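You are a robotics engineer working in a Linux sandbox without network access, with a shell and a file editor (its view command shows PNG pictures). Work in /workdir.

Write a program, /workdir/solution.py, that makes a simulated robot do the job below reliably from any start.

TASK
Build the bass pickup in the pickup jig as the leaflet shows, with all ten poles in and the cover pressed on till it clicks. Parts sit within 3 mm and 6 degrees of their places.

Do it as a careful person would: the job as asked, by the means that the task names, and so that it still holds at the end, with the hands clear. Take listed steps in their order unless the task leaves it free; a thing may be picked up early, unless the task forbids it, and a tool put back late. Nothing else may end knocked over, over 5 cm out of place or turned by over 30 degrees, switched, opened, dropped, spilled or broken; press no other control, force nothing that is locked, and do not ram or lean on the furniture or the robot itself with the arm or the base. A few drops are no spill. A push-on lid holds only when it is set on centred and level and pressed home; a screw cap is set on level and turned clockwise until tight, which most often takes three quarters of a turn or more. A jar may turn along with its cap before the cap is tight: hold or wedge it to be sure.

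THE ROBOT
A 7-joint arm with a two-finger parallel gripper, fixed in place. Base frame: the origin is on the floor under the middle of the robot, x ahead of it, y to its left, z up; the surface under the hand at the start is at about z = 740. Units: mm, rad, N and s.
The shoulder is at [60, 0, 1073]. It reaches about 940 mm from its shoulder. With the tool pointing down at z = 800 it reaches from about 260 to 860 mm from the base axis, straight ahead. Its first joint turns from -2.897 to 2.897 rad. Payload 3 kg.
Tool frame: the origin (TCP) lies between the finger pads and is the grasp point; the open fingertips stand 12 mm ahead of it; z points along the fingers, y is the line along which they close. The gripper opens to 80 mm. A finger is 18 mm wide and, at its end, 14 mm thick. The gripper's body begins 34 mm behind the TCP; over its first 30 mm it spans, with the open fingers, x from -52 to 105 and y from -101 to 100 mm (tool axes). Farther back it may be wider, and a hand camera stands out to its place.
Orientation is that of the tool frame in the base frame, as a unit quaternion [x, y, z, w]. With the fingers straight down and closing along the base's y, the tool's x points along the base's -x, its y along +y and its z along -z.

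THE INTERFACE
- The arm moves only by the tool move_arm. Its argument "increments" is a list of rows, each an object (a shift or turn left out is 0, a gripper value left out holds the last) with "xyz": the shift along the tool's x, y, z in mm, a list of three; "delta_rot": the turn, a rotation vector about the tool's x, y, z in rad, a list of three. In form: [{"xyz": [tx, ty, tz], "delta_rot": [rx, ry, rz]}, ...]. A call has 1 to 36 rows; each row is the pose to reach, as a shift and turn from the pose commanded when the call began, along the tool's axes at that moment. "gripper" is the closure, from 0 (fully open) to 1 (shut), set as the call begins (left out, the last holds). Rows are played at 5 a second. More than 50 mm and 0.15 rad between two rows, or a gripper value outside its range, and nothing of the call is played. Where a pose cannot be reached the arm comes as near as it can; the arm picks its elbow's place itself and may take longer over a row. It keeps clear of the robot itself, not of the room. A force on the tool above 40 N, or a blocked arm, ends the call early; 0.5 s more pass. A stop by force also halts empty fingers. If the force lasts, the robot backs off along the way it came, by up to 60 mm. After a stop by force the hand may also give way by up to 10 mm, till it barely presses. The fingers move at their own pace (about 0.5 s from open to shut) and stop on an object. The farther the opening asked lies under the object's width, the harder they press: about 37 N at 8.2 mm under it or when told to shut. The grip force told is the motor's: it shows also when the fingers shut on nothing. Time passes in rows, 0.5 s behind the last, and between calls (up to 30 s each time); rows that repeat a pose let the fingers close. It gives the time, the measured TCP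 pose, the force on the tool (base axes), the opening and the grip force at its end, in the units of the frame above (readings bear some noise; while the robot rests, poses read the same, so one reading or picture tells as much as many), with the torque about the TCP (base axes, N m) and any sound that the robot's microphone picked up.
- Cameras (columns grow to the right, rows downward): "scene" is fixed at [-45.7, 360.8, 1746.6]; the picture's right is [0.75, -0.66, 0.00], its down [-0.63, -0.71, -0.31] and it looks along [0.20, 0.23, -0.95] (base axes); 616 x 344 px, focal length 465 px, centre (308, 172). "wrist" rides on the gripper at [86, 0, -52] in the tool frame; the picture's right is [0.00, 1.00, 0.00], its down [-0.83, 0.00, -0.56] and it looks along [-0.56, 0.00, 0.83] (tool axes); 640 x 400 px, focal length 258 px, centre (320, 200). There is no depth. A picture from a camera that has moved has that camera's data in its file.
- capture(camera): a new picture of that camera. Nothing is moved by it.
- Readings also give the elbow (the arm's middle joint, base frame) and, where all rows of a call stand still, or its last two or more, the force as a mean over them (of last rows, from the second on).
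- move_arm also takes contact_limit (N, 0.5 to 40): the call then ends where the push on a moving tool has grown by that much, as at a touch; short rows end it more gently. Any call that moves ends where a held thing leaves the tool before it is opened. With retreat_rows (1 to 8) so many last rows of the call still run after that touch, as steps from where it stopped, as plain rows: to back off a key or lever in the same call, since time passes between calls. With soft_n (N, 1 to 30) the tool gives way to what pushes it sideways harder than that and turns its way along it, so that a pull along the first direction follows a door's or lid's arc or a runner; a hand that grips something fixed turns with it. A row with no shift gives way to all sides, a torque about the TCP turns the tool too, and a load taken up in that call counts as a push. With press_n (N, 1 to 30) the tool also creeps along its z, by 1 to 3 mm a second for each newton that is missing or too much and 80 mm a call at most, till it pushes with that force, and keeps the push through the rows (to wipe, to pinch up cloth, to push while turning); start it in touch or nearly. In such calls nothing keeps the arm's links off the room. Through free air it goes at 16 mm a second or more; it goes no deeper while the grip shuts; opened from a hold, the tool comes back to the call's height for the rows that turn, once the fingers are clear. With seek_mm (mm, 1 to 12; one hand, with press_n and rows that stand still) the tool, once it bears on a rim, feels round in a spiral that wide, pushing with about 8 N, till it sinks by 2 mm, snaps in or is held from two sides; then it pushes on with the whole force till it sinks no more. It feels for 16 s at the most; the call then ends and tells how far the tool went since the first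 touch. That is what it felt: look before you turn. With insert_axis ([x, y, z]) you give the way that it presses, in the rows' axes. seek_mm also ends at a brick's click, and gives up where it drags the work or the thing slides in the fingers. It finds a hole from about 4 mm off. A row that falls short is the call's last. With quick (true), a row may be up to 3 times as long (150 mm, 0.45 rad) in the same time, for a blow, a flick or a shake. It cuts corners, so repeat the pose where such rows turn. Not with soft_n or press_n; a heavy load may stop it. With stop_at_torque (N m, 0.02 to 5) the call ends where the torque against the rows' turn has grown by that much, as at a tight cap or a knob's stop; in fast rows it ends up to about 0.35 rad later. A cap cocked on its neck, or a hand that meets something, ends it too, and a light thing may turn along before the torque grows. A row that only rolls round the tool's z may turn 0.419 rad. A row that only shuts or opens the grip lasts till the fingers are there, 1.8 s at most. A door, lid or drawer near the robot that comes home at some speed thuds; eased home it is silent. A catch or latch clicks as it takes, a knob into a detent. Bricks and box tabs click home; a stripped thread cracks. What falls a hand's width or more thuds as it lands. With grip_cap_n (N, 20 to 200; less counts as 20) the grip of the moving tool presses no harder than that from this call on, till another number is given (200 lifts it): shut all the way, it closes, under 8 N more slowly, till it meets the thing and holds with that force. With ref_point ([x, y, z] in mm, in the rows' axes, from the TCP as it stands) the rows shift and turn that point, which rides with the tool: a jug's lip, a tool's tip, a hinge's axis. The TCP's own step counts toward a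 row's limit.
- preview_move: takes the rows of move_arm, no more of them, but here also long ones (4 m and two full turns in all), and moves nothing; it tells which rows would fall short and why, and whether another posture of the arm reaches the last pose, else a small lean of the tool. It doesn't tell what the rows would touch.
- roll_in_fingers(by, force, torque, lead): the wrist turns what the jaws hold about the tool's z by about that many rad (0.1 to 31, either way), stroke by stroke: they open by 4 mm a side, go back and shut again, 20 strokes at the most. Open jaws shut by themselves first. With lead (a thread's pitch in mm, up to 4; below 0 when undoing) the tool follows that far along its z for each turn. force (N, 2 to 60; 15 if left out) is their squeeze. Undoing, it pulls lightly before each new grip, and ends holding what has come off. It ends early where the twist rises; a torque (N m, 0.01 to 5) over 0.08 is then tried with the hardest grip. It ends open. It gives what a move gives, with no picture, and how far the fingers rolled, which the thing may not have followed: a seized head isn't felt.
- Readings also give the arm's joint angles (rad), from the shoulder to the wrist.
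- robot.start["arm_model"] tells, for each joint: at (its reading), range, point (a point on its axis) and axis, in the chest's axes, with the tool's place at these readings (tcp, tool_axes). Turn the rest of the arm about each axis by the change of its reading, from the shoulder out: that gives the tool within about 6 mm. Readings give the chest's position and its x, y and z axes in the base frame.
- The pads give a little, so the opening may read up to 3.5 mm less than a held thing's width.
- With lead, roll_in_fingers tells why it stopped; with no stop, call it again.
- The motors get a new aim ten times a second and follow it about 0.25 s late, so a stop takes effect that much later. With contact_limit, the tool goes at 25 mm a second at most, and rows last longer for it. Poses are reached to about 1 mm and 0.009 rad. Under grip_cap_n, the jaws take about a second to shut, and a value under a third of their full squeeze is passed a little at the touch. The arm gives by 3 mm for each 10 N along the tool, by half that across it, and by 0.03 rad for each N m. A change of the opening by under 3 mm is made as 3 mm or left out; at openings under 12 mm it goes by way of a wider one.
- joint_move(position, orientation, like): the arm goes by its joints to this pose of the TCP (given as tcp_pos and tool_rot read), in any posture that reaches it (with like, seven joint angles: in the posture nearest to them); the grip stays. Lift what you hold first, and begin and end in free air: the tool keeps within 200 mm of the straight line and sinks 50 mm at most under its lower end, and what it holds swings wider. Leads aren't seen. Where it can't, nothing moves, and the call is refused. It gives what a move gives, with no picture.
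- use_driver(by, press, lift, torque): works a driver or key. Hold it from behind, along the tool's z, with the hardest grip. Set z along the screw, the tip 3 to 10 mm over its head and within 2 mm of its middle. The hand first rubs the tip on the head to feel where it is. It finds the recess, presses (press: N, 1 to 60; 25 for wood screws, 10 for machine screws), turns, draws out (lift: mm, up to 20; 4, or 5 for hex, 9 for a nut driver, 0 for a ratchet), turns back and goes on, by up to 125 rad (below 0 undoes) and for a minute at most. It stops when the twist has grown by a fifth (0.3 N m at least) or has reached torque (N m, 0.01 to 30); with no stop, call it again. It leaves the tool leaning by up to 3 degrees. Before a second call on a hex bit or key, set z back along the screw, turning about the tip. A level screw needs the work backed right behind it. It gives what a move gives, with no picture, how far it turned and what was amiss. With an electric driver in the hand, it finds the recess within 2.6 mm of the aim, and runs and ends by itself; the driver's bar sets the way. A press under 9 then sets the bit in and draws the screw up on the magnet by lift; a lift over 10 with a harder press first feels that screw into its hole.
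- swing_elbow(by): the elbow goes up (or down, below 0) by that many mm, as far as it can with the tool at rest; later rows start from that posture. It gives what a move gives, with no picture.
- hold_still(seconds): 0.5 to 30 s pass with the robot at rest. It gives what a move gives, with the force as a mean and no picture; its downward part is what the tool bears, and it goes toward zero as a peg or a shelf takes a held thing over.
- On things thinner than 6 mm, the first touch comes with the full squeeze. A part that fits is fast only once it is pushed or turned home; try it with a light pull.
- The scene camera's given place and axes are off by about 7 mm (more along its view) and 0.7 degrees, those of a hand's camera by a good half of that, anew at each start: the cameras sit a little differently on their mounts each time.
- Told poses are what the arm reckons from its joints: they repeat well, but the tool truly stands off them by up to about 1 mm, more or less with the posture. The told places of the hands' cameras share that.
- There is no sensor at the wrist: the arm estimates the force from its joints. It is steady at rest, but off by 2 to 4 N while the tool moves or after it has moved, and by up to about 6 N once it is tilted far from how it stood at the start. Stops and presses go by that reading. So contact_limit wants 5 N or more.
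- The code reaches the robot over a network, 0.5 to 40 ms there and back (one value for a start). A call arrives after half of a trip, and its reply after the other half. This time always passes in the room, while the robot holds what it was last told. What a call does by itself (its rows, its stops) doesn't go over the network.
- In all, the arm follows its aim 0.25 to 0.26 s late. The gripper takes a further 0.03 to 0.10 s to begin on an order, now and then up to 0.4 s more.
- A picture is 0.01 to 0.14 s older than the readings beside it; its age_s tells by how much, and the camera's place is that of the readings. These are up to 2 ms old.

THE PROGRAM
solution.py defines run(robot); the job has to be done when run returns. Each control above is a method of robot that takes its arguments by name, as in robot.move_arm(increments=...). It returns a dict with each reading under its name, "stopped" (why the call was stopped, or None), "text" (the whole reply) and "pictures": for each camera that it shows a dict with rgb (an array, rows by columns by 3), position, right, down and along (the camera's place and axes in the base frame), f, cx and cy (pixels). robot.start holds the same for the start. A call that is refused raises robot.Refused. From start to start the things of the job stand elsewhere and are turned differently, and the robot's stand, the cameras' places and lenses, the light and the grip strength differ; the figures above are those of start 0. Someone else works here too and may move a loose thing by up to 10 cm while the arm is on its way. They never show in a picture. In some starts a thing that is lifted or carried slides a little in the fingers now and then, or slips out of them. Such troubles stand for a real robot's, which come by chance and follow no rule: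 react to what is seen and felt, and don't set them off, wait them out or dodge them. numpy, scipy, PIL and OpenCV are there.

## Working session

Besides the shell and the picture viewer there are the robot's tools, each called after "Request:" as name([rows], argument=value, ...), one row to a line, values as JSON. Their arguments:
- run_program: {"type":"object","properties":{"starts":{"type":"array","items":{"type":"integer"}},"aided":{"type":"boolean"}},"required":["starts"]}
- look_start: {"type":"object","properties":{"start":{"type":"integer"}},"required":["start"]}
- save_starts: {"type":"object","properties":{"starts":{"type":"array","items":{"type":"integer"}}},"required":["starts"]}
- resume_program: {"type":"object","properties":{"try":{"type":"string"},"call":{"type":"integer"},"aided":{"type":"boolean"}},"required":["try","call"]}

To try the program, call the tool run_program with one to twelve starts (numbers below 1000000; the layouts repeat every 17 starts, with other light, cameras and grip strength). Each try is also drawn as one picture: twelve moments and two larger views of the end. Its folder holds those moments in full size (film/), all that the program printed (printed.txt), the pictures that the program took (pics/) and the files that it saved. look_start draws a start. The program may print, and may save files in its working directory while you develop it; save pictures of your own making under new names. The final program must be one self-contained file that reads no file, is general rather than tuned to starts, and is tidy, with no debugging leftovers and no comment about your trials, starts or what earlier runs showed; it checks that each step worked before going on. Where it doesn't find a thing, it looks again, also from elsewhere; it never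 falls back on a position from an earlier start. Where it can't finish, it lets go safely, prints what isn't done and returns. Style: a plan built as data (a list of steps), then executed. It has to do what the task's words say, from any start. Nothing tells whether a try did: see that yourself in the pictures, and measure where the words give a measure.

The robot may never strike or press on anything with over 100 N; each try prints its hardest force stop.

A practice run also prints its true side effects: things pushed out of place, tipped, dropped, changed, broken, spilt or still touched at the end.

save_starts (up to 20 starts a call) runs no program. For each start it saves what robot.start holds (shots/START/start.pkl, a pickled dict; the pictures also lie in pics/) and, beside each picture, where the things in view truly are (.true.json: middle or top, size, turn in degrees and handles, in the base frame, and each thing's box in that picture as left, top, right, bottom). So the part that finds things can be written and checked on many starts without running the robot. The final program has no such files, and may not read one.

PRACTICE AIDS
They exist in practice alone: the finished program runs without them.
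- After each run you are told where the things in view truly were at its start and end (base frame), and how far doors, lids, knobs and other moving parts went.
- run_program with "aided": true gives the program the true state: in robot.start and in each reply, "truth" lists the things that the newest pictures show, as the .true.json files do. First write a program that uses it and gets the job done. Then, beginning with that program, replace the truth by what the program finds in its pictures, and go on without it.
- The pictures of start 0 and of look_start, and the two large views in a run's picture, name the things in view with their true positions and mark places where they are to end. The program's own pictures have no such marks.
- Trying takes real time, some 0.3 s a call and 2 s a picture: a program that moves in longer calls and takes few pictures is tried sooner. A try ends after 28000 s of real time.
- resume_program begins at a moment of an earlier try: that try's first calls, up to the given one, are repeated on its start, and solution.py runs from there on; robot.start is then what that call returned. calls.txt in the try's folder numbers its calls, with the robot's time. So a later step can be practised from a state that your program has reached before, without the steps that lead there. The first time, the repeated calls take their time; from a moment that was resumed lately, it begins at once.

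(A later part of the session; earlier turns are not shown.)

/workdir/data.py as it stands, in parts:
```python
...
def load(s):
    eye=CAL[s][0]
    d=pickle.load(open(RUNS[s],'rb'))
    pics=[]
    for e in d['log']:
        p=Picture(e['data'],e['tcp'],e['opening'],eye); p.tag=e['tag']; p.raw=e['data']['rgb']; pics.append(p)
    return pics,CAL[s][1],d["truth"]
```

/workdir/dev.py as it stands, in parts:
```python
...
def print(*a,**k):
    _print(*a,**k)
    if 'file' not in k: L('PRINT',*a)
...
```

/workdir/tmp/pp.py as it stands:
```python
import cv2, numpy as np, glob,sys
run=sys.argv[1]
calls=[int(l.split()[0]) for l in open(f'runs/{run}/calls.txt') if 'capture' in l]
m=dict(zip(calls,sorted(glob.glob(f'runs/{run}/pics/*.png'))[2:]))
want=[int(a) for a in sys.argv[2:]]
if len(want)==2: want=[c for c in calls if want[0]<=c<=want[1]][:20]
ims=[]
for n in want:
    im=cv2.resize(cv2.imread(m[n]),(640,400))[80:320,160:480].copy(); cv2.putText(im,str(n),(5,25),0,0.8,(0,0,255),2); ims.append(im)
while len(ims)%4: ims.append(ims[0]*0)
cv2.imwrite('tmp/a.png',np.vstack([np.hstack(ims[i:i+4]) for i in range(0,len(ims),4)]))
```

View /workdir/tmp/a.png

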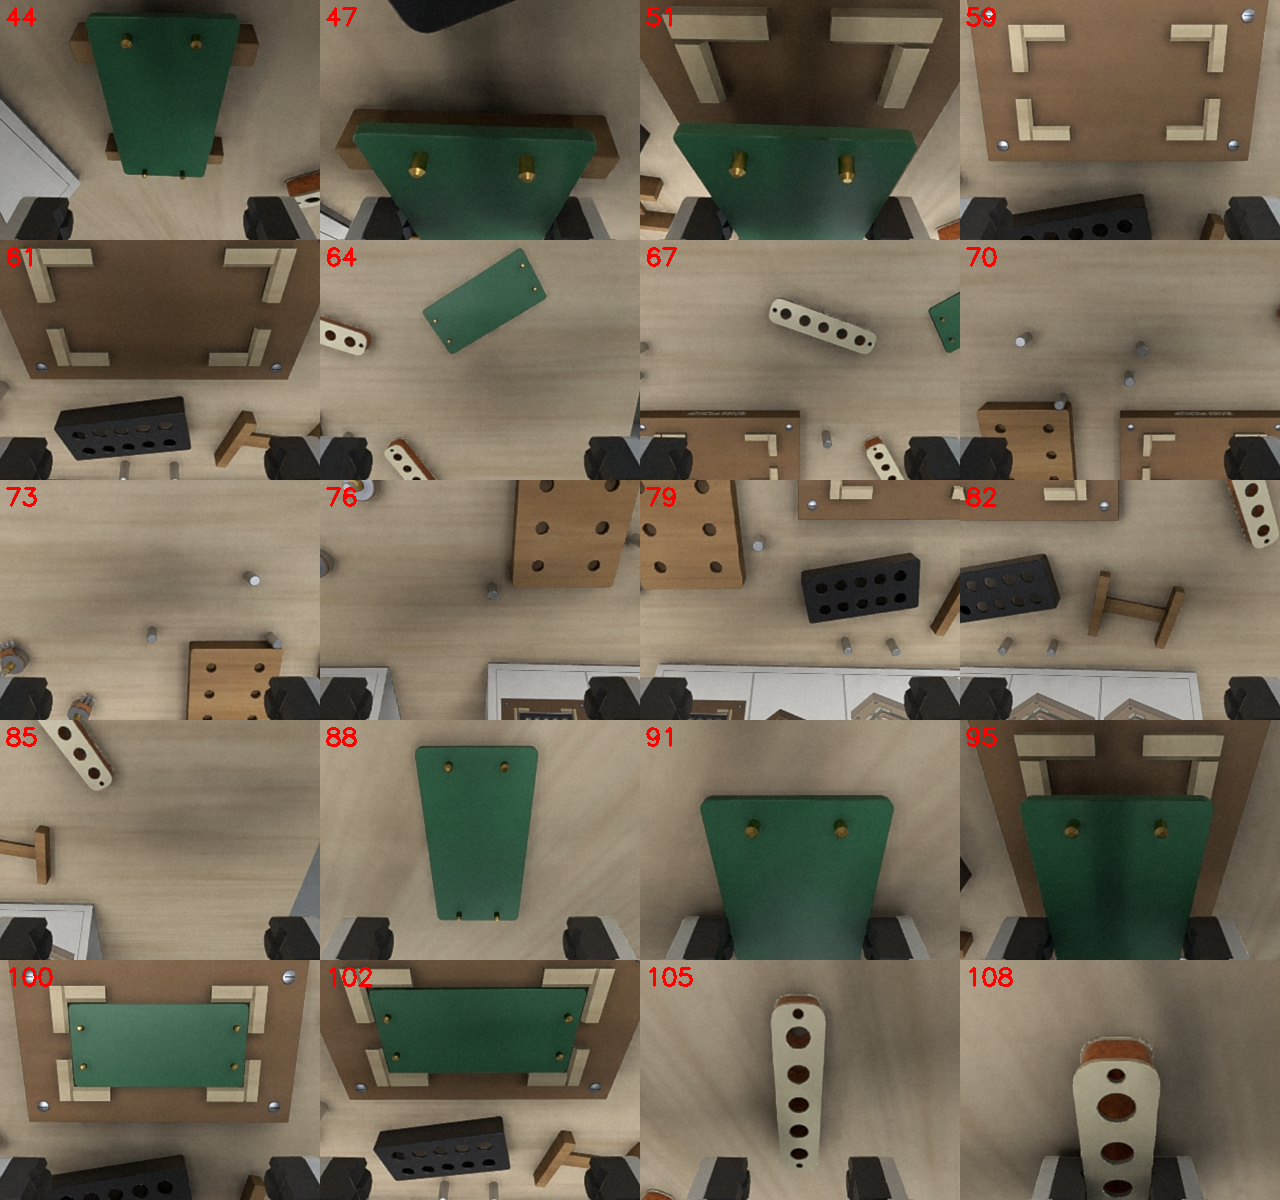

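```bash
cd /workdir && cat > t32.py <<'E'
import glob
# grips: second of two moves between captures, after a ~4.1 s lowering
for f in sorted(glob.glob('runs/0[4-6]*/calls.txt')):
    rows=[l.split() for l in open(f)]; t=[float(r[1]) for r in rows]; k=[r[3] for r in rows]
    out=[(i+1,round(t[i]-t[i-1],1)) for i in range(2,len(k)-1) if k[i]==k[i-1]=='move_arm' and k[i-2] in('capture','move_arm') and 4.0<=round(t[i-1]-t[i-2],1)<=4.3 and t[i]-t[i-1]<1.75 and k[i+1]=='capture']
    if out: print(f.split('/')[1],out)
E
python3 t32.py; python3 - <<'E'
import cv2, numpy as np, glob, json
ims=[]
for run,ns in (('064_start206',(227,230)),('064_start216',(228,231))):
    calls=[int(l.split()[0]) for l in open(f'/workdir/runs/{run}/calls.txt') if 'capture' in l]
    m=dict(zip(calls,sorted(glob.glob(f'/workdir/runs/{run}/pics/*.png'))[2:]))
    ims.append(np.hstack([cv2.imread(m[n]) for n in ns]))
    for n in ns: print(run,n,json.load(open(m[n].replace('.png','.json'))))
cv2.imwrite('/workdir/tmp/a.png',np.vstack(ims))
E
```

```text
043_start114 [(170, 1.4)]
045_start144 [(220, 1.1)]
058_start195 [(311, 0.9)]
059_start195 [(311, 0.9)]
064_start206 [(229, 1.6)]
064_start206 227 {'position': [644.6, -415.8, 850.8], 'right': [-0.1082, 0.9942, 0.0018], 'down': [0.7351, 0.0789, 0.6733], 'along': [0.6692, 0.0742, -0.7394], 'f': 257.5, 'cx': 320.0, 'cy': 200.0, 'age_s': 0.053}
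064_start206 230 {'position': [645.8, -417.2, 806.1], 'right': [-0.0996, 0.995, 0.0022], 'down': [0.7359, 0.0722, 0.6732], 'along': [0.6697, 0.0687, -0.7394], 'f': 257.5, 'cx': 320.0, 'cy': 200.0, 'age_s': 0.042}
064_start216 228 {'position': [662.2, 379.4, 849.4], 'right': [-0.3073, 0.9516, 0.0015], 'down': [0.7071, 0.2273, 0.6696], 'along': [0.6369, 0.2068, -0.7428], 'f': 257.5, 'cx': 320.0, 'cy': 200.0, 'age_s': 0.023}
064_start216 231 {'position': [662.3, 380.0, 804.3], 'right': [-0.3073, 0.9516, 0.0014], 'down': [0.7072, 0.2273, 0.6695], 'along': [0.6368, 0.2067, -0.7429], 'f': 257.5, 'cx': 320.0, 'cy': 200.0, 'age_s': 0.032}
```

View /workdir/tmp/a.png

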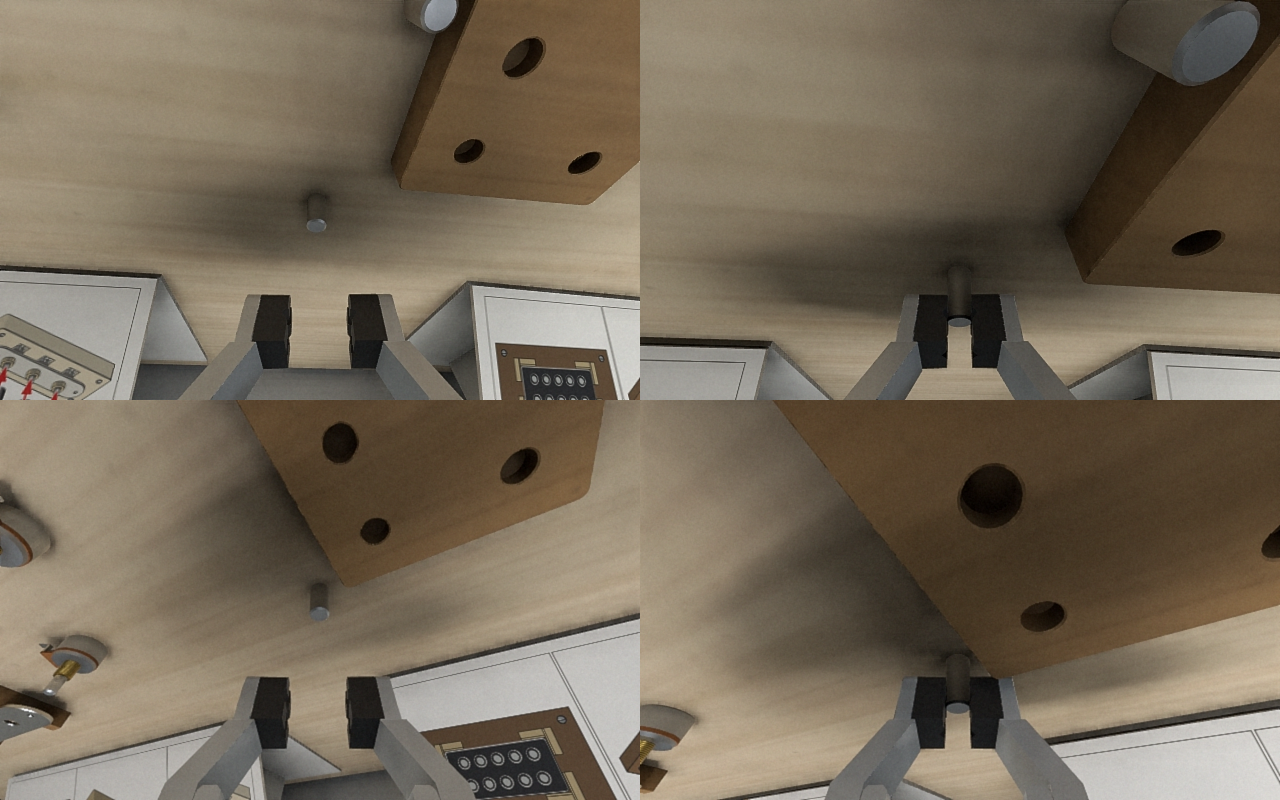

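```bash
cd /workdir && cmp solution.py final_064.py && awk 'NR>425{printf "%s:%.1f%s ", $1,$2-p,substr($4,1,1)} {p=$2}' runs/064_start210/calls.txt | fold -w 220; python3 tmp/pp.py 064_start210 436 500
```

```text
426:1.4m 427:1.7m 428:0.1p 429:1.8m 430:0.0c 431:4.2m 432:2.2m 433:0.0c 434:1.4m 435:0.6p 436:4.3m 437:0.0c 438:3.2m 439:1.4m 440:1.5m 441:0.1c 442:4.2m 443:0.0c 444:2.6m 445:0.0c 446:0.9p 447:4.1m 448:0.1c 449:4.2m 450:
2.9m 451:1.3m 452:1.6m 453:5.0m 454:0.0c 455:2.4m 456:0.0c 457:0.1p 458:3.1m 459:0.1c 460:0.0p 461:2.6m 462:0.0c 463:0.1p 464:2.5m 465:0.1c 466:0.0p 467:2.6m 468:0.0c 469:0.1p 470:2.7m 471:0.0c 472:0.1p 473:2.6m 474:0.0c
 475:0.0p 476:2.6m 477:0.0c 478:0.1p 479:2.5m 480:0.1c 481:9.5p 482:4.2m 483:0.0c 484:4.2m 485:2.1m 486:0.1c 487:1.3m 488:0.1p 489:3.0m 490:0.0c 491:4.2m 492:1.3m 493:1.6m 494:4.9m 495:0.1c 496:2.5m 497:0.1c 498:0.0p 499
:5.0m 500:2.6m 501:1.0m 502:0.9m 503:1.0m 504:0.9m 505:0.9m 506:1.0m 507:0.9m 508:1.0m 509:1.7m 510:5.0m 511:0.0c 512:2.6m 513:0.0c 514:1.4m 
```

View /workdir/tmp/a.png

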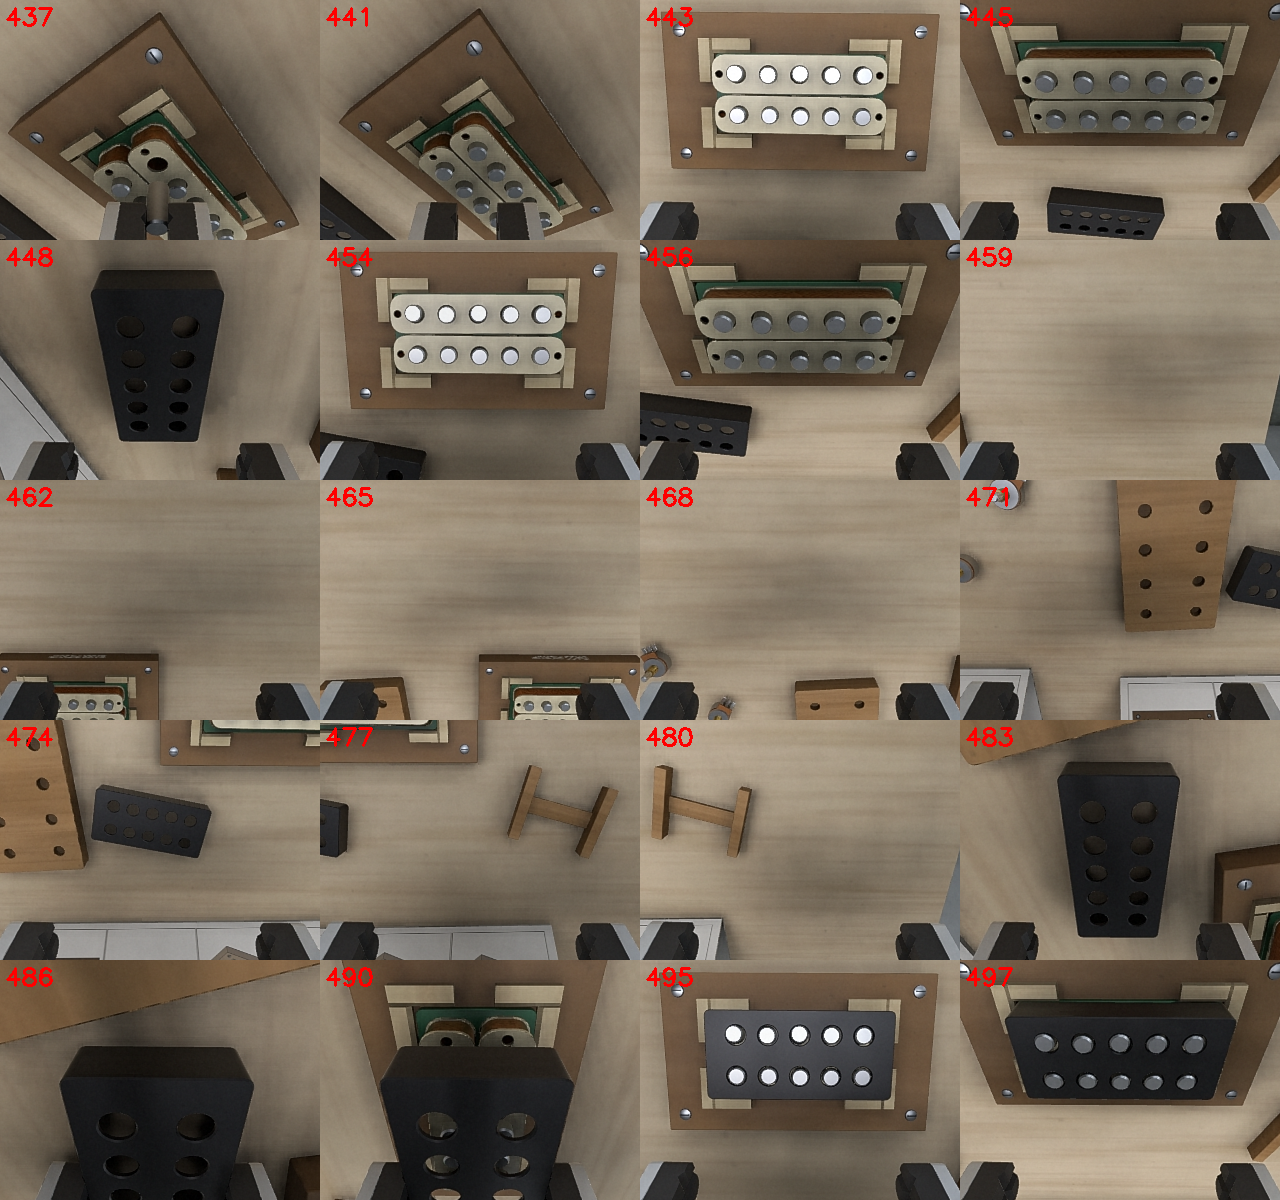

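Request:
run_program(starts=[217,218,219,220,221,222,223,224,225,226,227,228])

```text
start 217: the program ran to its end; ended at 458 s after 280 calls; force stops 0; side effects: none; picture: runs/065_start217/film.png
truly, at the start (base frame, mm): green baseplate middle [75.0, 725.0, 758.0], turned 0.0 degrees; wound bass coil middle [124.0, 483.0, 747.0], turned 168.0 degrees; wound bass coil middle [-53.0, 735.0, 747.0], turned -19.0 degrees; pole piece middle [404.0, 739.0, 750.0], turned 102.0 degrees; pole piece middle [366.0, 728.0, 750.0], turned 39.0 degrees; pole piece middle [374.0, 514.0, 750.0], turned 93.0 degrees; pole piece middle [272.0, 687.0, 750.0], turned -44.0 degrees; pole piece middle [317.0, 539.0, 750.0], turned 84.0 degrees; pole piece middle [418.0, 766.0, 750.0], turned 114.0 degrees; pole piece middle [365.0, 478.0, 750.0], turned 2.0 degrees; pole piece middle [284.0, 771.0, 750.0], turned -138.0 degrees; pole piece middle [407.0, 644.0, 750.0], turned 90.0 degrees; black bass cover middle [199.0, 718.0, 749.0], turned 151.0 degrees; drilled pole block middle [330.0, 630.0, 749.0], turned 0.0 degrees; control pot middle [557.0, 560.0, 757.0], turned 20.0 degrees; control pot middle [492.0, 626.0, 757.0], turned -35.0 degrees
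truly, at the end (base frame, mm): green baseplate middle [151.0, 606.0, 760.0], turned 0.0 degrees; wound bass coil middle [150.0, 617.0, 766.0], turned 180.0 degrees; wound bass coil middle [151.0, 595.0, 766.0], turned 0.0 degrees; pole piece middle [133.0, 594.0, 769.0], turned 142.0 degrees; pole piece middle [151.0, 594.0, 769.0], turned 61.0 degrees; pole piece middle [150.0, 617.0, 769.0], turned 94.0 degrees; pole piece middle [115.0, 617.0, 769.0], turned -44.0 degrees; pole piece middle [169.0, 594.0, 769.0], turned 134.0 degrees; pole piece middle [186.0, 594.0, 769.0], turned 164.0 degrees; pole piece middle [168.0, 617.0, 769.0], turned 3.0 degrees; pole piece middle [133.0, 617.0, 769.0], turned -75.0 degrees; pole piece middle [116.0, 594.0, 769.0], turned -137.0 degrees; pole piece middle [185.0, 617.0, 769.0], turned 90.0 degrees; black bass cover middle [151.0, 606.0, 768.0], turned 180.0 degrees; baseplate rest middle [75.0, 725.0, 747.0], turned 0.0 degrees; drilled pole block middle [330.0, 630.0, 749.0], turned 0.0 degrees
The pickup is built and its cover has clicked.

start 218: the program ran to its end; ended at 464 s after 286 calls; force stops 0; side effects: none; picture: runs/065_start218/film.png
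truly, at the start (base frame, mm): green baseplate middle [507.0, 605.0, 758.0], turned -32.0 degrees; wound bass coil middle [411.0, 293.0, 747.0], turned 43.0 degrees; wound bass coil middle [412.0, 577.0, 747.0], turned -59.0 degrees; pole piece middle [725.0, 466.0, 750.0], turned 167.0 degrees; pole piece middle [409.0, 503.0, 750.0], turned -86.0 degrees; pole piece middle [789.0, 318.0, 750.0], turned 3.0 degrees; pole piece middle [675.0, 244.0, 750.0], turned -130.0 degrees; pole piece middle [725.0, 316.0, 750.0], turned -27.0 degrees; pole piece middle [557.0, 231.0, 750.0], turned 55.0 degrees; pole piece middle [757.0, 264.0, 750.0], turned 57.0 degrees; pole piece middle [544.0, 267.0, 750.0], turned -55.0 degrees; pole piece middle [428.0, 509.0, 745.0], turned -140.0 degrees; pole piece middle [414.0, 405.0, 750.0], turned 107.0 degrees; black bass cover middle [630.0, 480.0, 749.0], turned -104.0 degrees
truly, at the end (base frame, mm): green baseplate middle [498.0, 427.0, 760.0], turned -45.0 degrees; wound bass coil middle [506.0, 436.0, 766.0], turned -45.0 degrees; wound bass coil middle [491.0, 419.0, 766.0], turned -45.0 degrees; pole piece middle [503.0, 407.0, 769.0], turned -171.0 degrees; pole piece middle [494.0, 448.0, 769.0], turned -173.0 degrees; pole piece middle [490.0, 419.0, 769.0], turned 58.0 degrees; pole piece middle [466.0, 444.0, 769.0], turned -64.0 degrees; pole piece middle [531.0, 411.0, 769.0], turned -22.0 degrees; pole piece middle [519.0, 424.0, 769.0], turned 50.0 degrees; pole piece middle [478.0, 432.0, 769.0], turned 133.0 degrees; pole piece middle [506.0, 436.0, 769.0], turned -120.0 degrees; pole piece middle [515.0, 395.0, 769.0], turned 19.0 degrees; pole piece middle [482.0, 461.0, 769.0], turned 102.0 degrees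; black bass cover middle [498.0, 427.0, 768.0], turned -45.0 degrees; baseplate rest middle [507.0, 605.0, 747.0], turned -32.0 degrees; drilled pole block middle [643.0, 318.0, 749.0], turned -45.0 degrees
The pickup is built and its cover has clicked.

start 219: the program ran to its end; ended at 489 s after 309 calls; force stops 0; side effects: none; picture: runs/065_start219/film.png
truly, at the start (base frame, mm): green baseplate middle [396.0, 648.0, 758.0], turned -67.0 degrees; wound bass coil middle [209.0, 443.0, 747.0], turned 44.0 degrees; wound bass coil middle [237.0, 703.0, 747.0], turned 138.0 degrees; pole piece middle [684.0, 440.0, 750.0], turned -72.0 degrees; pole piece middle [437.0, 361.0, 750.0], turned 170.0 degrees; pole piece middle [456.0, 282.0, 750.0], turned 165.0 degrees; pole piece middle [266.0, 491.0, 750.0], turned 72.0 degrees; pole piece middle [525.0, 424.0, 750.0], turned 67.0 degrees; pole piece middle [484.0, 547.0, 750.0], turned -130.0 degrees; pole piece middle [627.0, 547.0, 750.0], turned 170.0 degrees; pole piece middle [602.0, 330.0, 750.0], turned 140.0 degrees; pole piece middle [708.0, 392.0, 750.0], turned 169.0 degrees; pole piece middle [467.0, 391.0, 750.0], turned -58.0 degrees; black bass cover middle [326.0, 384.0, 749.0], turned -178.0 degrees; control pot middle [684.0, 179.0, 757.0], turned -25.0 degrees; control pot middle [685.0, 271.0, 757.0], turned -80.0 degrees
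truly, at the end (base frame, mm): green baseplate middle [428.0, 499.0, 760.0], turned -45.0 degrees; wound bass coil middle [436.0, 508.0, 766.0], turned 135.0 degrees; wound bass coil middle [420.0, 491.0, 766.0], turned 135.0 degrees; pole piece middle [419.0, 491.0, 769.0], turned -87.0 degrees; pole piece middle [448.0, 495.0, 769.0], turned 165.0 degrees; pole piece middle [395.0, 516.0, 769.0], turned -140.0 degrees; pole piece middle [445.0, 467.0, 769.0], turned 120.0 degrees; pole piece middle [436.0, 508.0, 769.0], turned 52.0 degrees; pole piece middle [411.0, 532.0, 769.0], turned -133.0 degrees; pole piece middle [460.0, 483.0, 769.0], turned -105.0 degrees; pole piece middle [407.0, 504.0, 769.0], turned 176.0 degrees; pole piece middle [432.0, 479.0, 769.0], turned 94.0 degrees; pole piece middle [424.0, 520.0, 769.0], turned -32.0 degrees; black bass cover middle [428.0, 499.0, 768.0], turned -45.0 degrees; baseplate rest middle [396.0, 648.0, 747.0], turned -67.0 degrees; drilled pole block middle [573.0, 389.0, 749.0], turned -45.0 degrees
put in pole 5: the part slipped out of the fingers
The pickup is built and its cover has clicked.

start 220: the program ran to its end; ended at 475 s after 308 calls; force stops 0; side effects: none; picture: runs/065_start220/film.png
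truly, at the start (base frame, mm): green baseplate middle [113.0, 713.0, 758.0], turned 4.0 degrees; wound bass coil middle [46.0, 607.0, 747.0], turned -120.0 degrees; wound bass coil middle [-115.0, 570.0, 747.0], turned 153.0 degrees; pole piece middle [448.0, 651.0, 750.0], turned -61.0 degrees; pole piece middle [428.0, 498.0, 750.0], turned 100.0 degrees; pole piece middle [433.0, 731.0, 750.0], turned -121.0 degrees; black bass cover middle [163.0, 449.0, 749.0], turned 115.0 degrees; drilled pole block middle [380.0, 630.0, 749.0], turned 0.0 degrees; control pot middle [607.0, 560.0, 757.0], turned 20.0 degrees; control pot middle [542.0, 626.0, 757.0], turned -35.0 degrees
truly, at the end (base frame, mm): green baseplate middle [199.0, 605.0, 760.0], turned 0.0 degrees; wound bass coil middle [199.0, 617.0, 766.0], turned 180.0 degrees; wound bass coil middle [199.0, 594.0, 766.0], turned 180.0 degrees; pole piece middle [217.0, 617.0, 769.0], turned -48.0 degrees; pole piece middle [181.0, 594.0, 769.0], turned -77.0 degrees; pole piece middle [234.0, 617.0, 769.0], turned -161.0 degrees; pole piece middle [200.0, 617.0, 769.0], turned -176.0 degrees; pole piece middle [199.0, 594.0, 769.0], turned -30.0 degrees; pole piece middle [164.0, 617.0, 769.0], turned -6.0 degrees; pole piece middle [182.0, 617.0, 769.0], turned 95.0 degrees; pole piece middle [217.0, 594.0, 769.0], turned 172.0 degrees; pole piece middle [164.0, 594.0, 769.0], turned 27.0 degrees; pole piece middle [234.0, 594.0, 769.0], turned -51.0 degrees; black bass cover middle [199.0, 605.0, 768.0], turned 180.0 degrees; baseplate rest middle [113.0, 713.0, 747.0], turned 4.0 degrees; drilled pole block middle [380.0, 630.0, 749.0], turned 0.0 degrees
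set the cover on: the part slipped out of the fingers
The pickup is built and its cover has clicked.

start 221: the program ran to its end; ended at 537 s after 335 calls; force stops 0; side effects: none; picture: runs/065_start221/film.png
truly, at the start (base frame, mm): green baseplate middle [43.0, 745.0, 758.0], turned 11.0 degrees; wound bass coil middle [44.0, 496.0, 747.0], turned 131.0 degrees; pole piece middle [197.0, 590.0, 750.0], turned -144.0 degrees; pole piece middle [175.0, 777.0, 750.0], turned 4.0 degrees; pole piece middle [204.0, 795.0, 750.0], turned -154.0 degrees; pole piece middle [180.0, 542.0, 750.0], turned 141.0 degrees; pole piece middle [370.0, 518.0, 750.0], turned -46.0 degrees; pole piece middle [221.0, 490.0, 750.0], turned -42.0 degrees; pole piece middle [285.0, 531.0, 750.0], turned -153.0 degrees; pole piece middle [228.0, 616.0, 750.0], turned -14.0 degrees; pole piece middle [371.0, 660.0, 750.0], turned -103.0 degrees; black bass cover middle [361.0, 767.0, 749.0], turned 176.0 degrees; drilled pole block middle [280.0, 630.0, 749.0], turned 0.0 degrees; baseplate rest middle [43.0, 745.0, 747.0], turned 11.0 degrees
truly, at the end (base frame, mm): green baseplate middle [99.0, 606.0, 760.0], turned 0.0 degrees; wound bass coil middle [99.0, 594.0, 766.0], turned 180.0 degrees; wound bass coil middle [99.0, 617.0, 766.0], turned 180.0 degrees; pole piece middle [64.0, 617.0, 769.0], turned -143.0 degrees; pole piece middle [134.0, 617.0, 769.0], turned -75.0 degrees; pole piece middle [117.0, 594.0, 769.0], turned -103.0 degrees; pole piece middle [81.0, 617.0, 769.0], turned -165.0 degrees; pole piece middle [99.0, 617.0, 769.0], turned -139.0 degrees; pole piece middle [99.0, 594.0, 769.0], turned 23.0 degrees; pole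 piece middle [116.0, 617.0, 769.0], turned -42.0 degrees; pole piece middle [65.0, 594.0, 769.0], turned -168.0 degrees; pole piece middle [134.0, 594.0, 769.0], turned -15.0 degrees; pole piece middle [82.0, 594.0, 769.0], turned -53.0 degrees; black bass cover middle [99.0, 606.0, 768.0], turned 180.0 degrees; baseplate rest middle [43.0, 745.0, 747.0], turned 11.0 degrees; drilled pole block middle [280.0, 630.0, 749.0], turned 0.0 degrees
put in pole 8: the pole doesn't go into its hole
The pickup is built and its cover has clicked.

start 222: the program ran to its end; ended at 524 s after 337 calls; force stops 0; side effects: none; picture: runs/065_start222/film.png
truly, at the start (base frame, mm): green baseplate middle [563.0, 538.0, 758.0], turned -55.0 degrees; wound bass coil middle [378.0, 365.0, 747.0], turned 147.0 degrees; wound bass coil middle [387.0, 532.0, 747.0], turned -102.0 degrees; pole piece middle [484.0, 570.0, 750.0], turned 63.0 degrees; pole piece middle [749.0, 255.0, 750.0], turned 126.0 degrees; pole piece middle [477.0, 308.0, 750.0], turned 46.0 degrees; pole piece middle [579.0, 155.0, 750.0], turned 61.0 degrees; pole piece middle [616.0, 190.0, 750.0], turned 148.0 degrees; pole piece middle [563.0, 194.0, 750.0], turned 94.0 degrees; pole piece middle [694.0, 214.0, 750.0], turned 59.0 degrees; pole piece middle [752.0, 410.0, 750.0], turned -162.0 degrees; pole piece middle [713.0, 488.0, 750.0], turned 35.0 degrees; pole piece middle [499.0, 281.0, 750.0], turned -54.0 degrees; black bass cover middle [644.0, 417.0, 749.0], turned -60.0 degrees; drilled pole block middle [679.0, 283.0, 749.0], turned -45.0 degrees
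truly, at the end (base frame, mm): green baseplate middle [535.0, 392.0, 760.0], turned -45.0 degrees; wound bass coil middle [542.0, 400.0, 766.0], turned 135.0 degrees; wound bass coil middle [527.0, 384.0, 766.0], turned -45.0 degrees; pole piece middle [543.0, 401.0, 769.0], turned 60.0 degrees; pole piece middle [527.0, 384.0, 769.0], turned 143.0 degrees; pole piece middle [518.0, 425.0, 769.0], turned 43.0 degrees; pole piece middle [514.0, 397.0, 769.0], turned 45.0 degrees; pole piece middle [568.0, 376.0, 769.0], turned 98.0 degrees; pole piece middle [555.0, 388.0, 769.0], turned 90.0 degrees; pole piece middle [502.0, 409.0, 769.0], turned 116.0 degrees; pole piece middle [539.0, 372.0, 769.0], turned -97.0 degrees; pole piece middle [552.0, 359.0, 769.0], turned 80.0 degrees; pole piece middle [530.0, 413.0, 769.0], turned -101.0 degrees; black bass cover middle [535.0, 392.0, 768.0], turned -45.0 degrees; baseplate rest middle [563.0, 538.0, 747.0], turned -55.0 degrees; drilled pole block middle [679.0, 283.0, 749.0], turned -45.0 degrees
set coil 1 on its pins: the coil is not where it was
The pickup is built and its cover has clicked.

start 223: the program ran to its end; ended at 423 s after 272 calls; force stops 0; side effects: none; picture: runs/065_start223/film.png
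truly, at the start (base frame, mm): green baseplate middle [591.0, 40.0, 758.0], turned -124.0 degrees; wound bass coil middle [406.0, -220.0, 747.0], turned 155.0 degrees; wound bass coil middle [393.0, -96.0, 747.0], turned 10.0 degrees; pole piece middle [562.0, -270.0, 750.0], turned -105.0 degrees; pole piece middle [612.0, -247.0, 750.0], turned 38.0 degrees; pole piece middle [740.0, -407.0, 750.0], turned -32.0 degrees; pole piece middle [786.0, -305.0, 750.0], turned 63.0 degrees; pole piece middle [587.0, -277.0, 750.0], turned -112.0 degrees; pole piece middle [582.0, -41.0, 750.0], turned 46.0 degrees; black bass cover middle [733.0, -105.0, 749.0], turned -80.0 degrees; baseplate rest middle [591.0, 40.0, 747.0], turned -124.0 degrees
truly, at the end (base frame, mm): green baseplate middle [605.0, -149.0, 760.0], turned -90.0 degrees; wound bass coil middle [616.0, -149.0, 766.0], turned 90.0 degrees; wound bass coil middle [593.0, -149.0, 766.0], turned 90.0 degrees; pole piece middle [615.0, -148.0, 769.0], turned -126.0 degrees; pole piece middle [616.0, -183.0, 769.0], turned 168.0 degrees; pole piece middle [593.0, -114.0, 769.0], turned 100.0 degrees; pole piece middle [593.0, -167.0, 769.0], turned -59.0 degrees; pole piece middle [616.0, -114.0, 769.0], turned 41.0 degrees; pole piece middle [593.0, -149.0, 769.0], turned -44.0 degrees; pole piece middle [616.0, -166.0, 769.0], turned 94.0 degrees; pole piece middle [593.0, -184.0, 769.0], turned -109.0 degrees; pole piece middle [593.0, -132.0, 769.0], turned -148.0 degrees; pole piece middle [616.0, -131.0, 769.0], turned 45.0 degrees; black bass cover middle [605.0, -149.0, 768.0], turned -90.0 degrees; drilled pole block middle [630.0, -330.0, 749.0], turned -90.0 degrees; baseplate rest middle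 [591.0, 40.0, 747.0], turned -124.0 degrees
The pickup is built and its cover has clicked.

start 224: the program ran to its end; ended at 416 s after 272 calls; force stops 0; side effects: none; picture: runs/065_start224/film.png
truly, at the start (base frame, mm): green baseplate middle [751.0, 71.0, 758.0], turned -84.0 degrees; wound bass coil middle [691.0, 232.0, 747.0], turned 93.0 degrees; wound bass coil middle [494.0, 89.0, 747.0], turned -165.0 degrees; pole piece middle [655.0, -349.0, 750.0], turned -29.0 degrees; pole piece middle [795.0, -247.0, 750.0], turned 40.0 degrees; pole piece middle [724.0, -132.0, 750.0], turned 22.0 degrees; pole piece middle [511.0, -242.0, 750.0], turned 107.0 degrees; pole piece middle [529.0, -310.0, 750.0], turned 91.0 degrees; pole piece middle [474.0, -185.0, 750.0], turned -28.0 degrees; pole piece middle [471.0, -130.0, 750.0], turned -121.0 degrees; pole piece middle [483.0, -273.0, 750.0], turned -92.0 degrees; pole piece middle [673.0, 36.0, 750.0], turned 39.0 degrees; black bass cover middle [431.0, -20.0, 749.0], turned 38.0 degrees; control pot middle [560.0, -457.0, 757.0], turned -70.0 degrees
truly, at the end (base frame, mm): green baseplate middle [606.0, -50.0, 760.0], turned -90.0 degrees; wound bass coil middle [595.0, -50.0, 766.0], turned 90.0 degrees; wound bass coil middle [617.0, -50.0, 766.0], turned -90.0 degrees; pole piece middle [595.0, -85.0, 769.0], turned -29.0 degrees; pole piece middle [595.0, -67.0, 769.0], turned -6.0 degrees; pole piece middle [617.0, -33.0, 769.0], turned 110.0 degrees; pole piece middle [617.0, -85.0, 769.0], turned 107.0 degrees; pole piece middle [595.0, -50.0, 769.0], turned 92.0 degrees; pole piece middle [617.0, -68.0, 769.0], turned -28.0 degrees; pole piece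 middle [617.0, -50.0, 769.0], turned -121.0 degrees; pole piece middle [594.0, -15.0, 769.0], turned 102.0 degrees; pole piece middle [595.0, -33.0, 769.0], turned -140.0 degrees; pole piece middle [617.0, -15.0, 769.0], turned 41.0 degrees; black bass cover middle [606.0, -50.0, 768.0], turned 90.0 degrees; baseplate rest middle [751.0, 71.0, 747.0], turned -84.0 degrees; drilled pole block middle [630.0, -230.0, 749.0], turned -90.0 degrees
The pickup is built and its cover has clicked.

start 225: the program ran to its end; ended at 459 s after 284 calls; force stops 0; side effects: none; picture: runs/065_start225/film.png
truly, at the start (base frame, mm): green baseplate middle [68.0, 720.0, 758.0], turned 1.0 degrees; wound bass coil middle [6.0, 525.0, 747.0], turned 174.0 degrees; wound bass coil middle [-59.0, 601.0, 747.0], turned 25.0 degrees; pole piece middle [288.0, 740.0, 750.0], turned -19.0 degrees; pole piece middle [422.0, 705.0, 750.0], turned -150.0 degrees; pole piece middle [163.0, 473.0, 750.0], turned 21.0 degrees; pole piece middle [228.0, 543.0, 750.0], turned 139.0 degrees; pole piece middle [388.0, 628.0, 745.0], turned 108.0 degrees; pole piece middle [210.0, 475.0, 750.0], turned -47.0 degrees; pole piece middle [436.0, 569.0, 750.0], turned -177.0 degrees; pole piece middle [394.0, 541.0, 750.0], turned 56.0 degrees; pole piece middle [109.0, 467.0, 750.0], turned 43.0 degrees; pole piece middle [379.0, 587.0, 750.0], turned 29.0 degrees; black bass cover middle [200.0, 699.0, 749.0], turned -22.0 degrees; drilled pole block middle [320.0, 614.0, 749.0], turned 0.0 degrees; baseplate rest middle [68.0, 720.0, 747.0], turned 1.0 degrees
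truly, at the end (base frame, mm): green baseplate middle [149.0, 606.0, 760.0], turned 0.0 degrees; wound bass coil middle [149.0, 617.0, 766.0], turned -180.0 degrees; wound bass coil middle [149.0, 594.0, 766.0], turned 0.0 degrees; pole piece middle [184.0, 618.0, 769.0], turned 60.0 degrees; pole piece middle [166.0, 594.0, 769.0], turned -110.0 degrees; pole piece middle [131.0, 617.0, 769.0], turned 110.0 degrees; pole piece middle [114.0, 617.0, 769.0], turned 137.0 degrees; pole piece middle [184.0, 594.0, 769.0], turned 149.0 degrees; pole piece middle [166.0, 617.0, 769.0], turned -47.0 degrees; pole piece middle [149.0, 594.0, 769.0], turned -178.0 degrees; pole piece middle [131.0, 594.0, 769.0], turned 70.0 degrees; pole piece middle [149.0, 617.0, 769.0], turned 43.0 degrees; pole piece middle [114.0, 594.0, 769.0], turned 89.0 degrees; black bass cover middle [149.0, 606.0, 768.0], turned 0.0 degrees; baseplate rest middle [68.0, 720.0, 747.0], turned 1.0 degrees; drilled pole block middle [320.0, 614.0, 749.0], turned 0.0 degrees
The pickup is built and its cover has clicked.

start 226: the program ran to its end; ended at 471 s after 293 calls; force stops 0; side effects: none; picture: runs/065_start226/film.png
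truly, at the start (base frame, mm): green baseplate middle [-20.0, 737.0, 758.0], turned 2.0 degrees; wound bass coil middle [-150.0, 784.0, 747.0], turned 171.0 degrees; wound bass coil middle [-143.0, 660.0, 747.0], turned -95.0 degrees; pole piece middle [299.0, 543.0, 750.0], turned -159.0 degrees; pole piece middle [23.0, 514.0, 750.0], turned -49.0 degrees; pole piece middle [71.0, 546.0, 750.0], turned 26.0 degrees; pole piece middle [260.0, 756.0, 750.0], turned -153.0 degrees; pole piece middle [338.0, 532.0, 750.0], turned 90.0 degrees; pole piece middle [203.0, 787.0, 750.0], turned -170.0 degrees; pole piece middle [151.0, 555.0, 750.0], turned -169.0 degrees; pole piece middle [61.0, 668.0, 750.0], turned 67.0 degrees; black bass cover middle [110.0, 754.0, 749.0], turned -1.0 degrees; drilled pole block middle [237.0, 669.0, 749.0], turned -10.0 degrees
truly, at the end (base frame, mm): green baseplate middle [49.0, 606.0, 760.0], turned 0.0 degrees; wound bass coil middle [49.0, 595.0, 766.0], turned 180.0 degrees; wound bass coil middle [49.0, 617.0, 766.0], turned 0.0 degrees; pole piece middle [14.0, 594.0, 769.0], turned 171.0 degrees; pole piece middle [49.0, 595.0, 769.0], turned -159.0 degrees; pole piece middle [49.0, 617.0, 769.0], turned -48.0 degrees; pole piece middle [14.0, 617.0, 769.0], turned 27.0 degrees; pole piece middle [84.0, 594.0, 769.0], turned 173.0 degrees; pole piece middle [67.0, 595.0, 769.0], turned 90.0 degrees; pole piece middle [32.0, 595.0, 769.0], turned -110.0 degrees; pole piece middle [83.0, 617.0, 769.0], turned -105.0 degrees; pole piece middle [66.0, 618.0, 769.0], turned -168.0 degrees; pole piece middle [32.0, 617.0, 769.0], turned 160.0 degrees; black bass cover middle [49.0, 606.0, 768.0], turned 0.0 degrees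; baseplate rest middle [-20.0, 737.0, 747.0], turned 2.0 degrees; drilled pole block middle [237.0, 668.0, 749.0], turned -10.0 degrees
The pickup is built and its cover has clicked.

start 227: the program ran to its end; ended at 450 s after 274 calls; force stops 0; side effects: none; picture: runs/065_start227/film.png
truly, at the start (base frame, mm): green baseplate middle [487.0, 575.0, 758.0], turned -60.0 degrees; wound bass coil middle [377.0, 348.0, 747.0], turned 135.0 degrees; wound bass coil middle [411.0, 473.0, 747.0], turned 52.0 degrees; pole piece middle [596.0, 312.0, 750.0], turned 2.0 degrees; pole piece middle [604.0, 576.0, 750.0], turned 16.0 degrees; pole piece middle [603.0, 138.0, 750.0], turned -92.0 degrees; pole piece middle [594.0, 199.0, 750.0], turned -45.0 degrees; pole piece middle [464.0, 383.0, 750.0], turned -133.0 degrees; pole piece middle [672.0, 361.0, 750.0], turned 0.0 degrees; pole piece middle [743.0, 412.0, 750.0], turned 53.0 degrees; black bass cover middle [649.0, 487.0, 749.0], turned -54.0 degrees
truly, at the end (base frame, mm): green baseplate middle [534.0, 392.0, 760.0], turned -45.0 degrees; wound bass coil middle [526.0, 384.0, 766.0], turned 135.0 degrees; wound bass coil middle [542.0, 400.0, 766.0], turned 135.0 degrees; pole piece middle [517.0, 425.0, 769.0], turned -1.0 degrees; pole piece middle [550.0, 359.0, 769.0], turned 56.0 degrees; pole piece middle [526.0, 384.0, 769.0], turned -147.0 degrees; pole piece middle [554.0, 388.0, 769.0], turned 101.0 degrees; pole piece middle [514.0, 396.0, 769.0], turned -47.0 degrees; pole piece middle [566.0, 375.0, 769.0], turned -30.0 degrees; pole piece middle [538.0, 372.0, 769.0], turned -88.0 degrees; pole piece middle [542.0, 400.0, 769.0], turned -4.0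 degrees; pole piece middle [529.0, 412.0, 769.0], turned -138.0 degrees; pole piece middle [501.0, 409.0, 769.0], turned 48.0 degrees; black bass cover middle [534.0, 392.0, 768.0], turned -45.0 degrees; baseplate rest middle [487.0, 575.0, 747.0], turned -60.0 degrees; drilled pole block middle [729.0, 292.0, 749.0], turned -41.0 degrees
The pickup is built and its cover has clicked.

start 228: the program ran to its end; ended at 454 s after 284 calls; force stops 0; side effects: none; picture: runs/065_start228/film.png
truly, at the start (base frame, mm): green baseplate middle [500.0, 574.0, 758.0], turned -64.0 degrees; wound bass coil middle [440.0, 323.0, 747.0], turned 114.0 degrees; wound bass coil middle [267.0, 416.0, 747.0], turned -144.0 degrees; pole piece middle [371.0, 391.0, 750.0], turned 21.0 degrees; pole piece middle [493.0, 343.0, 750.0], turned 91.0 degrees; pole piece middle [579.0, 293.0, 750.0], turned 114.0 degrees; pole piece middle [464.0, 477.0, 750.0], turned 26.0 degrees; pole piece middle [800.0, 273.0, 750.0], turned -138.0 degrees; pole piece middle [773.0, 349.0, 750.0], turned 0.0 degrees; pole piece middle [556.0, 257.0, 750.0], turned -116.0 degrees; pole piece middle [526.0, 488.0, 750.0], turned 95.0 degrees; pole piece middle [726.0, 388.0, 745.0], turned 123.0 degrees; pole piece middle [647.0, 169.0, 750.0], turned 170.0 degrees; black bass cover middle [648.0, 467.0, 749.0], turned -42.0 degrees; control pot middle [790.0, 73.0, 757.0], turned -25.0 degrees; drilled pole block middle [679.0, 283.0, 749.0], turned -45.0 degrees
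truly, at the end (base frame, mm): green baseplate middle [534.0, 393.0, 760.0], turned -45.0 degrees; wound bass coil middle [542.0, 402.0, 766.0], turned 135.0 degrees; wound bass coil middle [526.0, 385.0, 766.0], turned 135.0 degrees; pole piece middle [501.0, 410.0, 769.0], turned 76.0 degrees; pole piece middle [517.0, 427.0, 769.0], turned 86.0 degrees; pole piece middle [554.0, 389.0, 769.0], turned 119.0 degrees; pole piece middle [541.0, 402.0, 769.0], turned 11.0 degrees; pole piece middle [538.0, 373.0, 769.0], turned -144.0 degrees; pole piece middle [513.0, 398.0, 769.0], turned 59.0 degrees; pole piece middle [566.0, 377.0, 769.0], turned -121.0 degrees; pole piece middle [529.0, 414.0, 769.0], turned 20.0 degrees; pole piece middle [551.0, 360.0, 769.0], turned 15.0 degrees; pole piece middle [526.0, 385.0, 769.0], turned 86.0 degrees; black bass cover middle [534.0, 393.0, 768.0], turned -45.0 degrees; baseplate rest middle [500.0, 574.0, 747.0], turned -64.0 degrees; drilled pole block middle [679.0, 283.0, 749.0], turned -45.0 degrees
The pickup is built and its cover has clicked.
```

View /workdir/runs/065_start221/film.png

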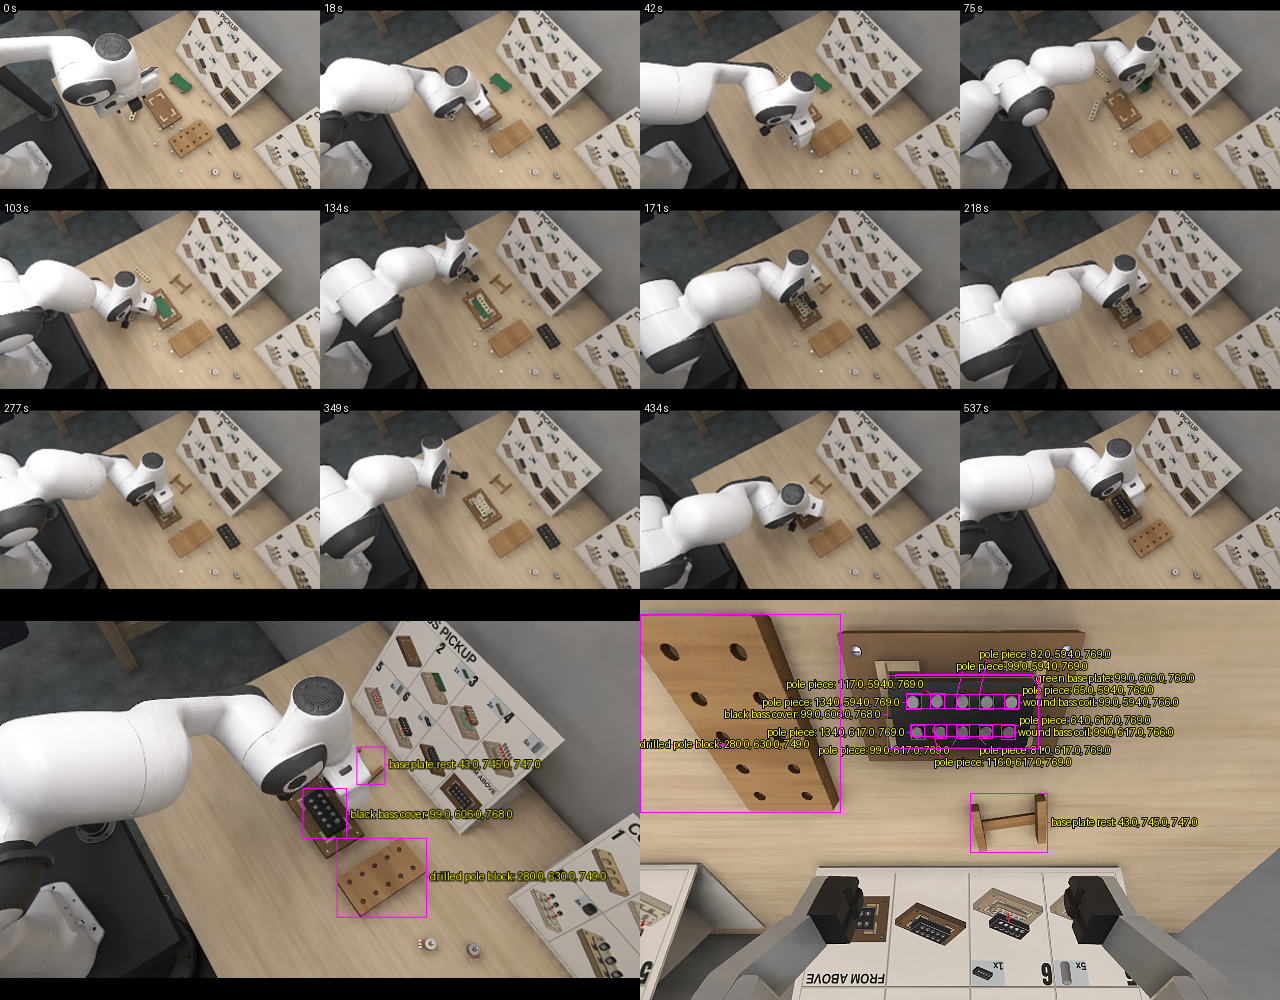

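```bash
cd /workdir && cmp solution.py runs/065_start228/solution.py && cmp solution.py runs/064_start205/solution.py && echo "file = tested file"; grep -n "pickle\|truth\|imwrite\|[^_.a-z]open(\|np.load" solution.py; grep -n "#" solution.py | grep -v -- "-----" | cut -c1-130; cat runs/06[45]_start*/printed.txt | sed 's/^[^:]*: //' | sort | uniq -c; grep -l slipped runs/06[45]_start*/printed.txt
```

```text
file = tested file
106:# An outline is a closed line on a thing or, if solid, the silhouette of a convex body. Its
107:# contrast weighs red, green and blue such that the inside is higher; None takes any edge.
214:# The hand in the tool frame: convex pieces that hide the view, and points that must stay clear.
679:AT_EASE = [0.9, 0.1, 0, 2.0, 0, 0.9, 0]  # joint angles in rad
863:# An option is a tool pose with the fingers' opening there. For a grasp, width is what the fingers
864:# close on; a makeshift one only serves to move the thing to a better place, and swing is the change
865:# of pitch that brings a lying pole upright.
979:# A seat is a part's place in the jig's frame.
988:# Bearings at which the jig is looked for if the scene camera doesn't show it.
990:# Spots about the jig at which the wrist camera looks for parts.
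993:# Offsets from a hole's seen place at which a pole is tried; the wider ones only after setbacks.
1011:    # ---- getting about
1056:    # ---- finding things
1223:    # ---- taking and putting down
1367:    # ---- fitting
1497:    # ---- after a setback
     24 The pickup is built and its cover has clicked.
      1 held like this, the baseplate can't be set low enough
      4 the coil is not where it was
      1 the fingers closed to 0.0 mm instead of 50
      5 the part slipped out of the fingers
      1 the pole doesn't go into its hole
      2 the pole is not where it was
runs/064_start210/printed.txt
runs/064_start215/printed.txt
runs/065_start219/printed.txt
runs/065_start220/printed.txt
```

```bash
cd /workdir && cmp solution.py final_064.py && echo identical && python3 -c "import ast;ast.parse(open('solution.py').read());print('parses')" && wc -l solution.py && grep -nE "open\(|truth|pickle|imwrite|imread|np\.load|np\.save" solution.py; echo "grep done"
```

```text
identical
parses
1565 solution.py
grep done
```

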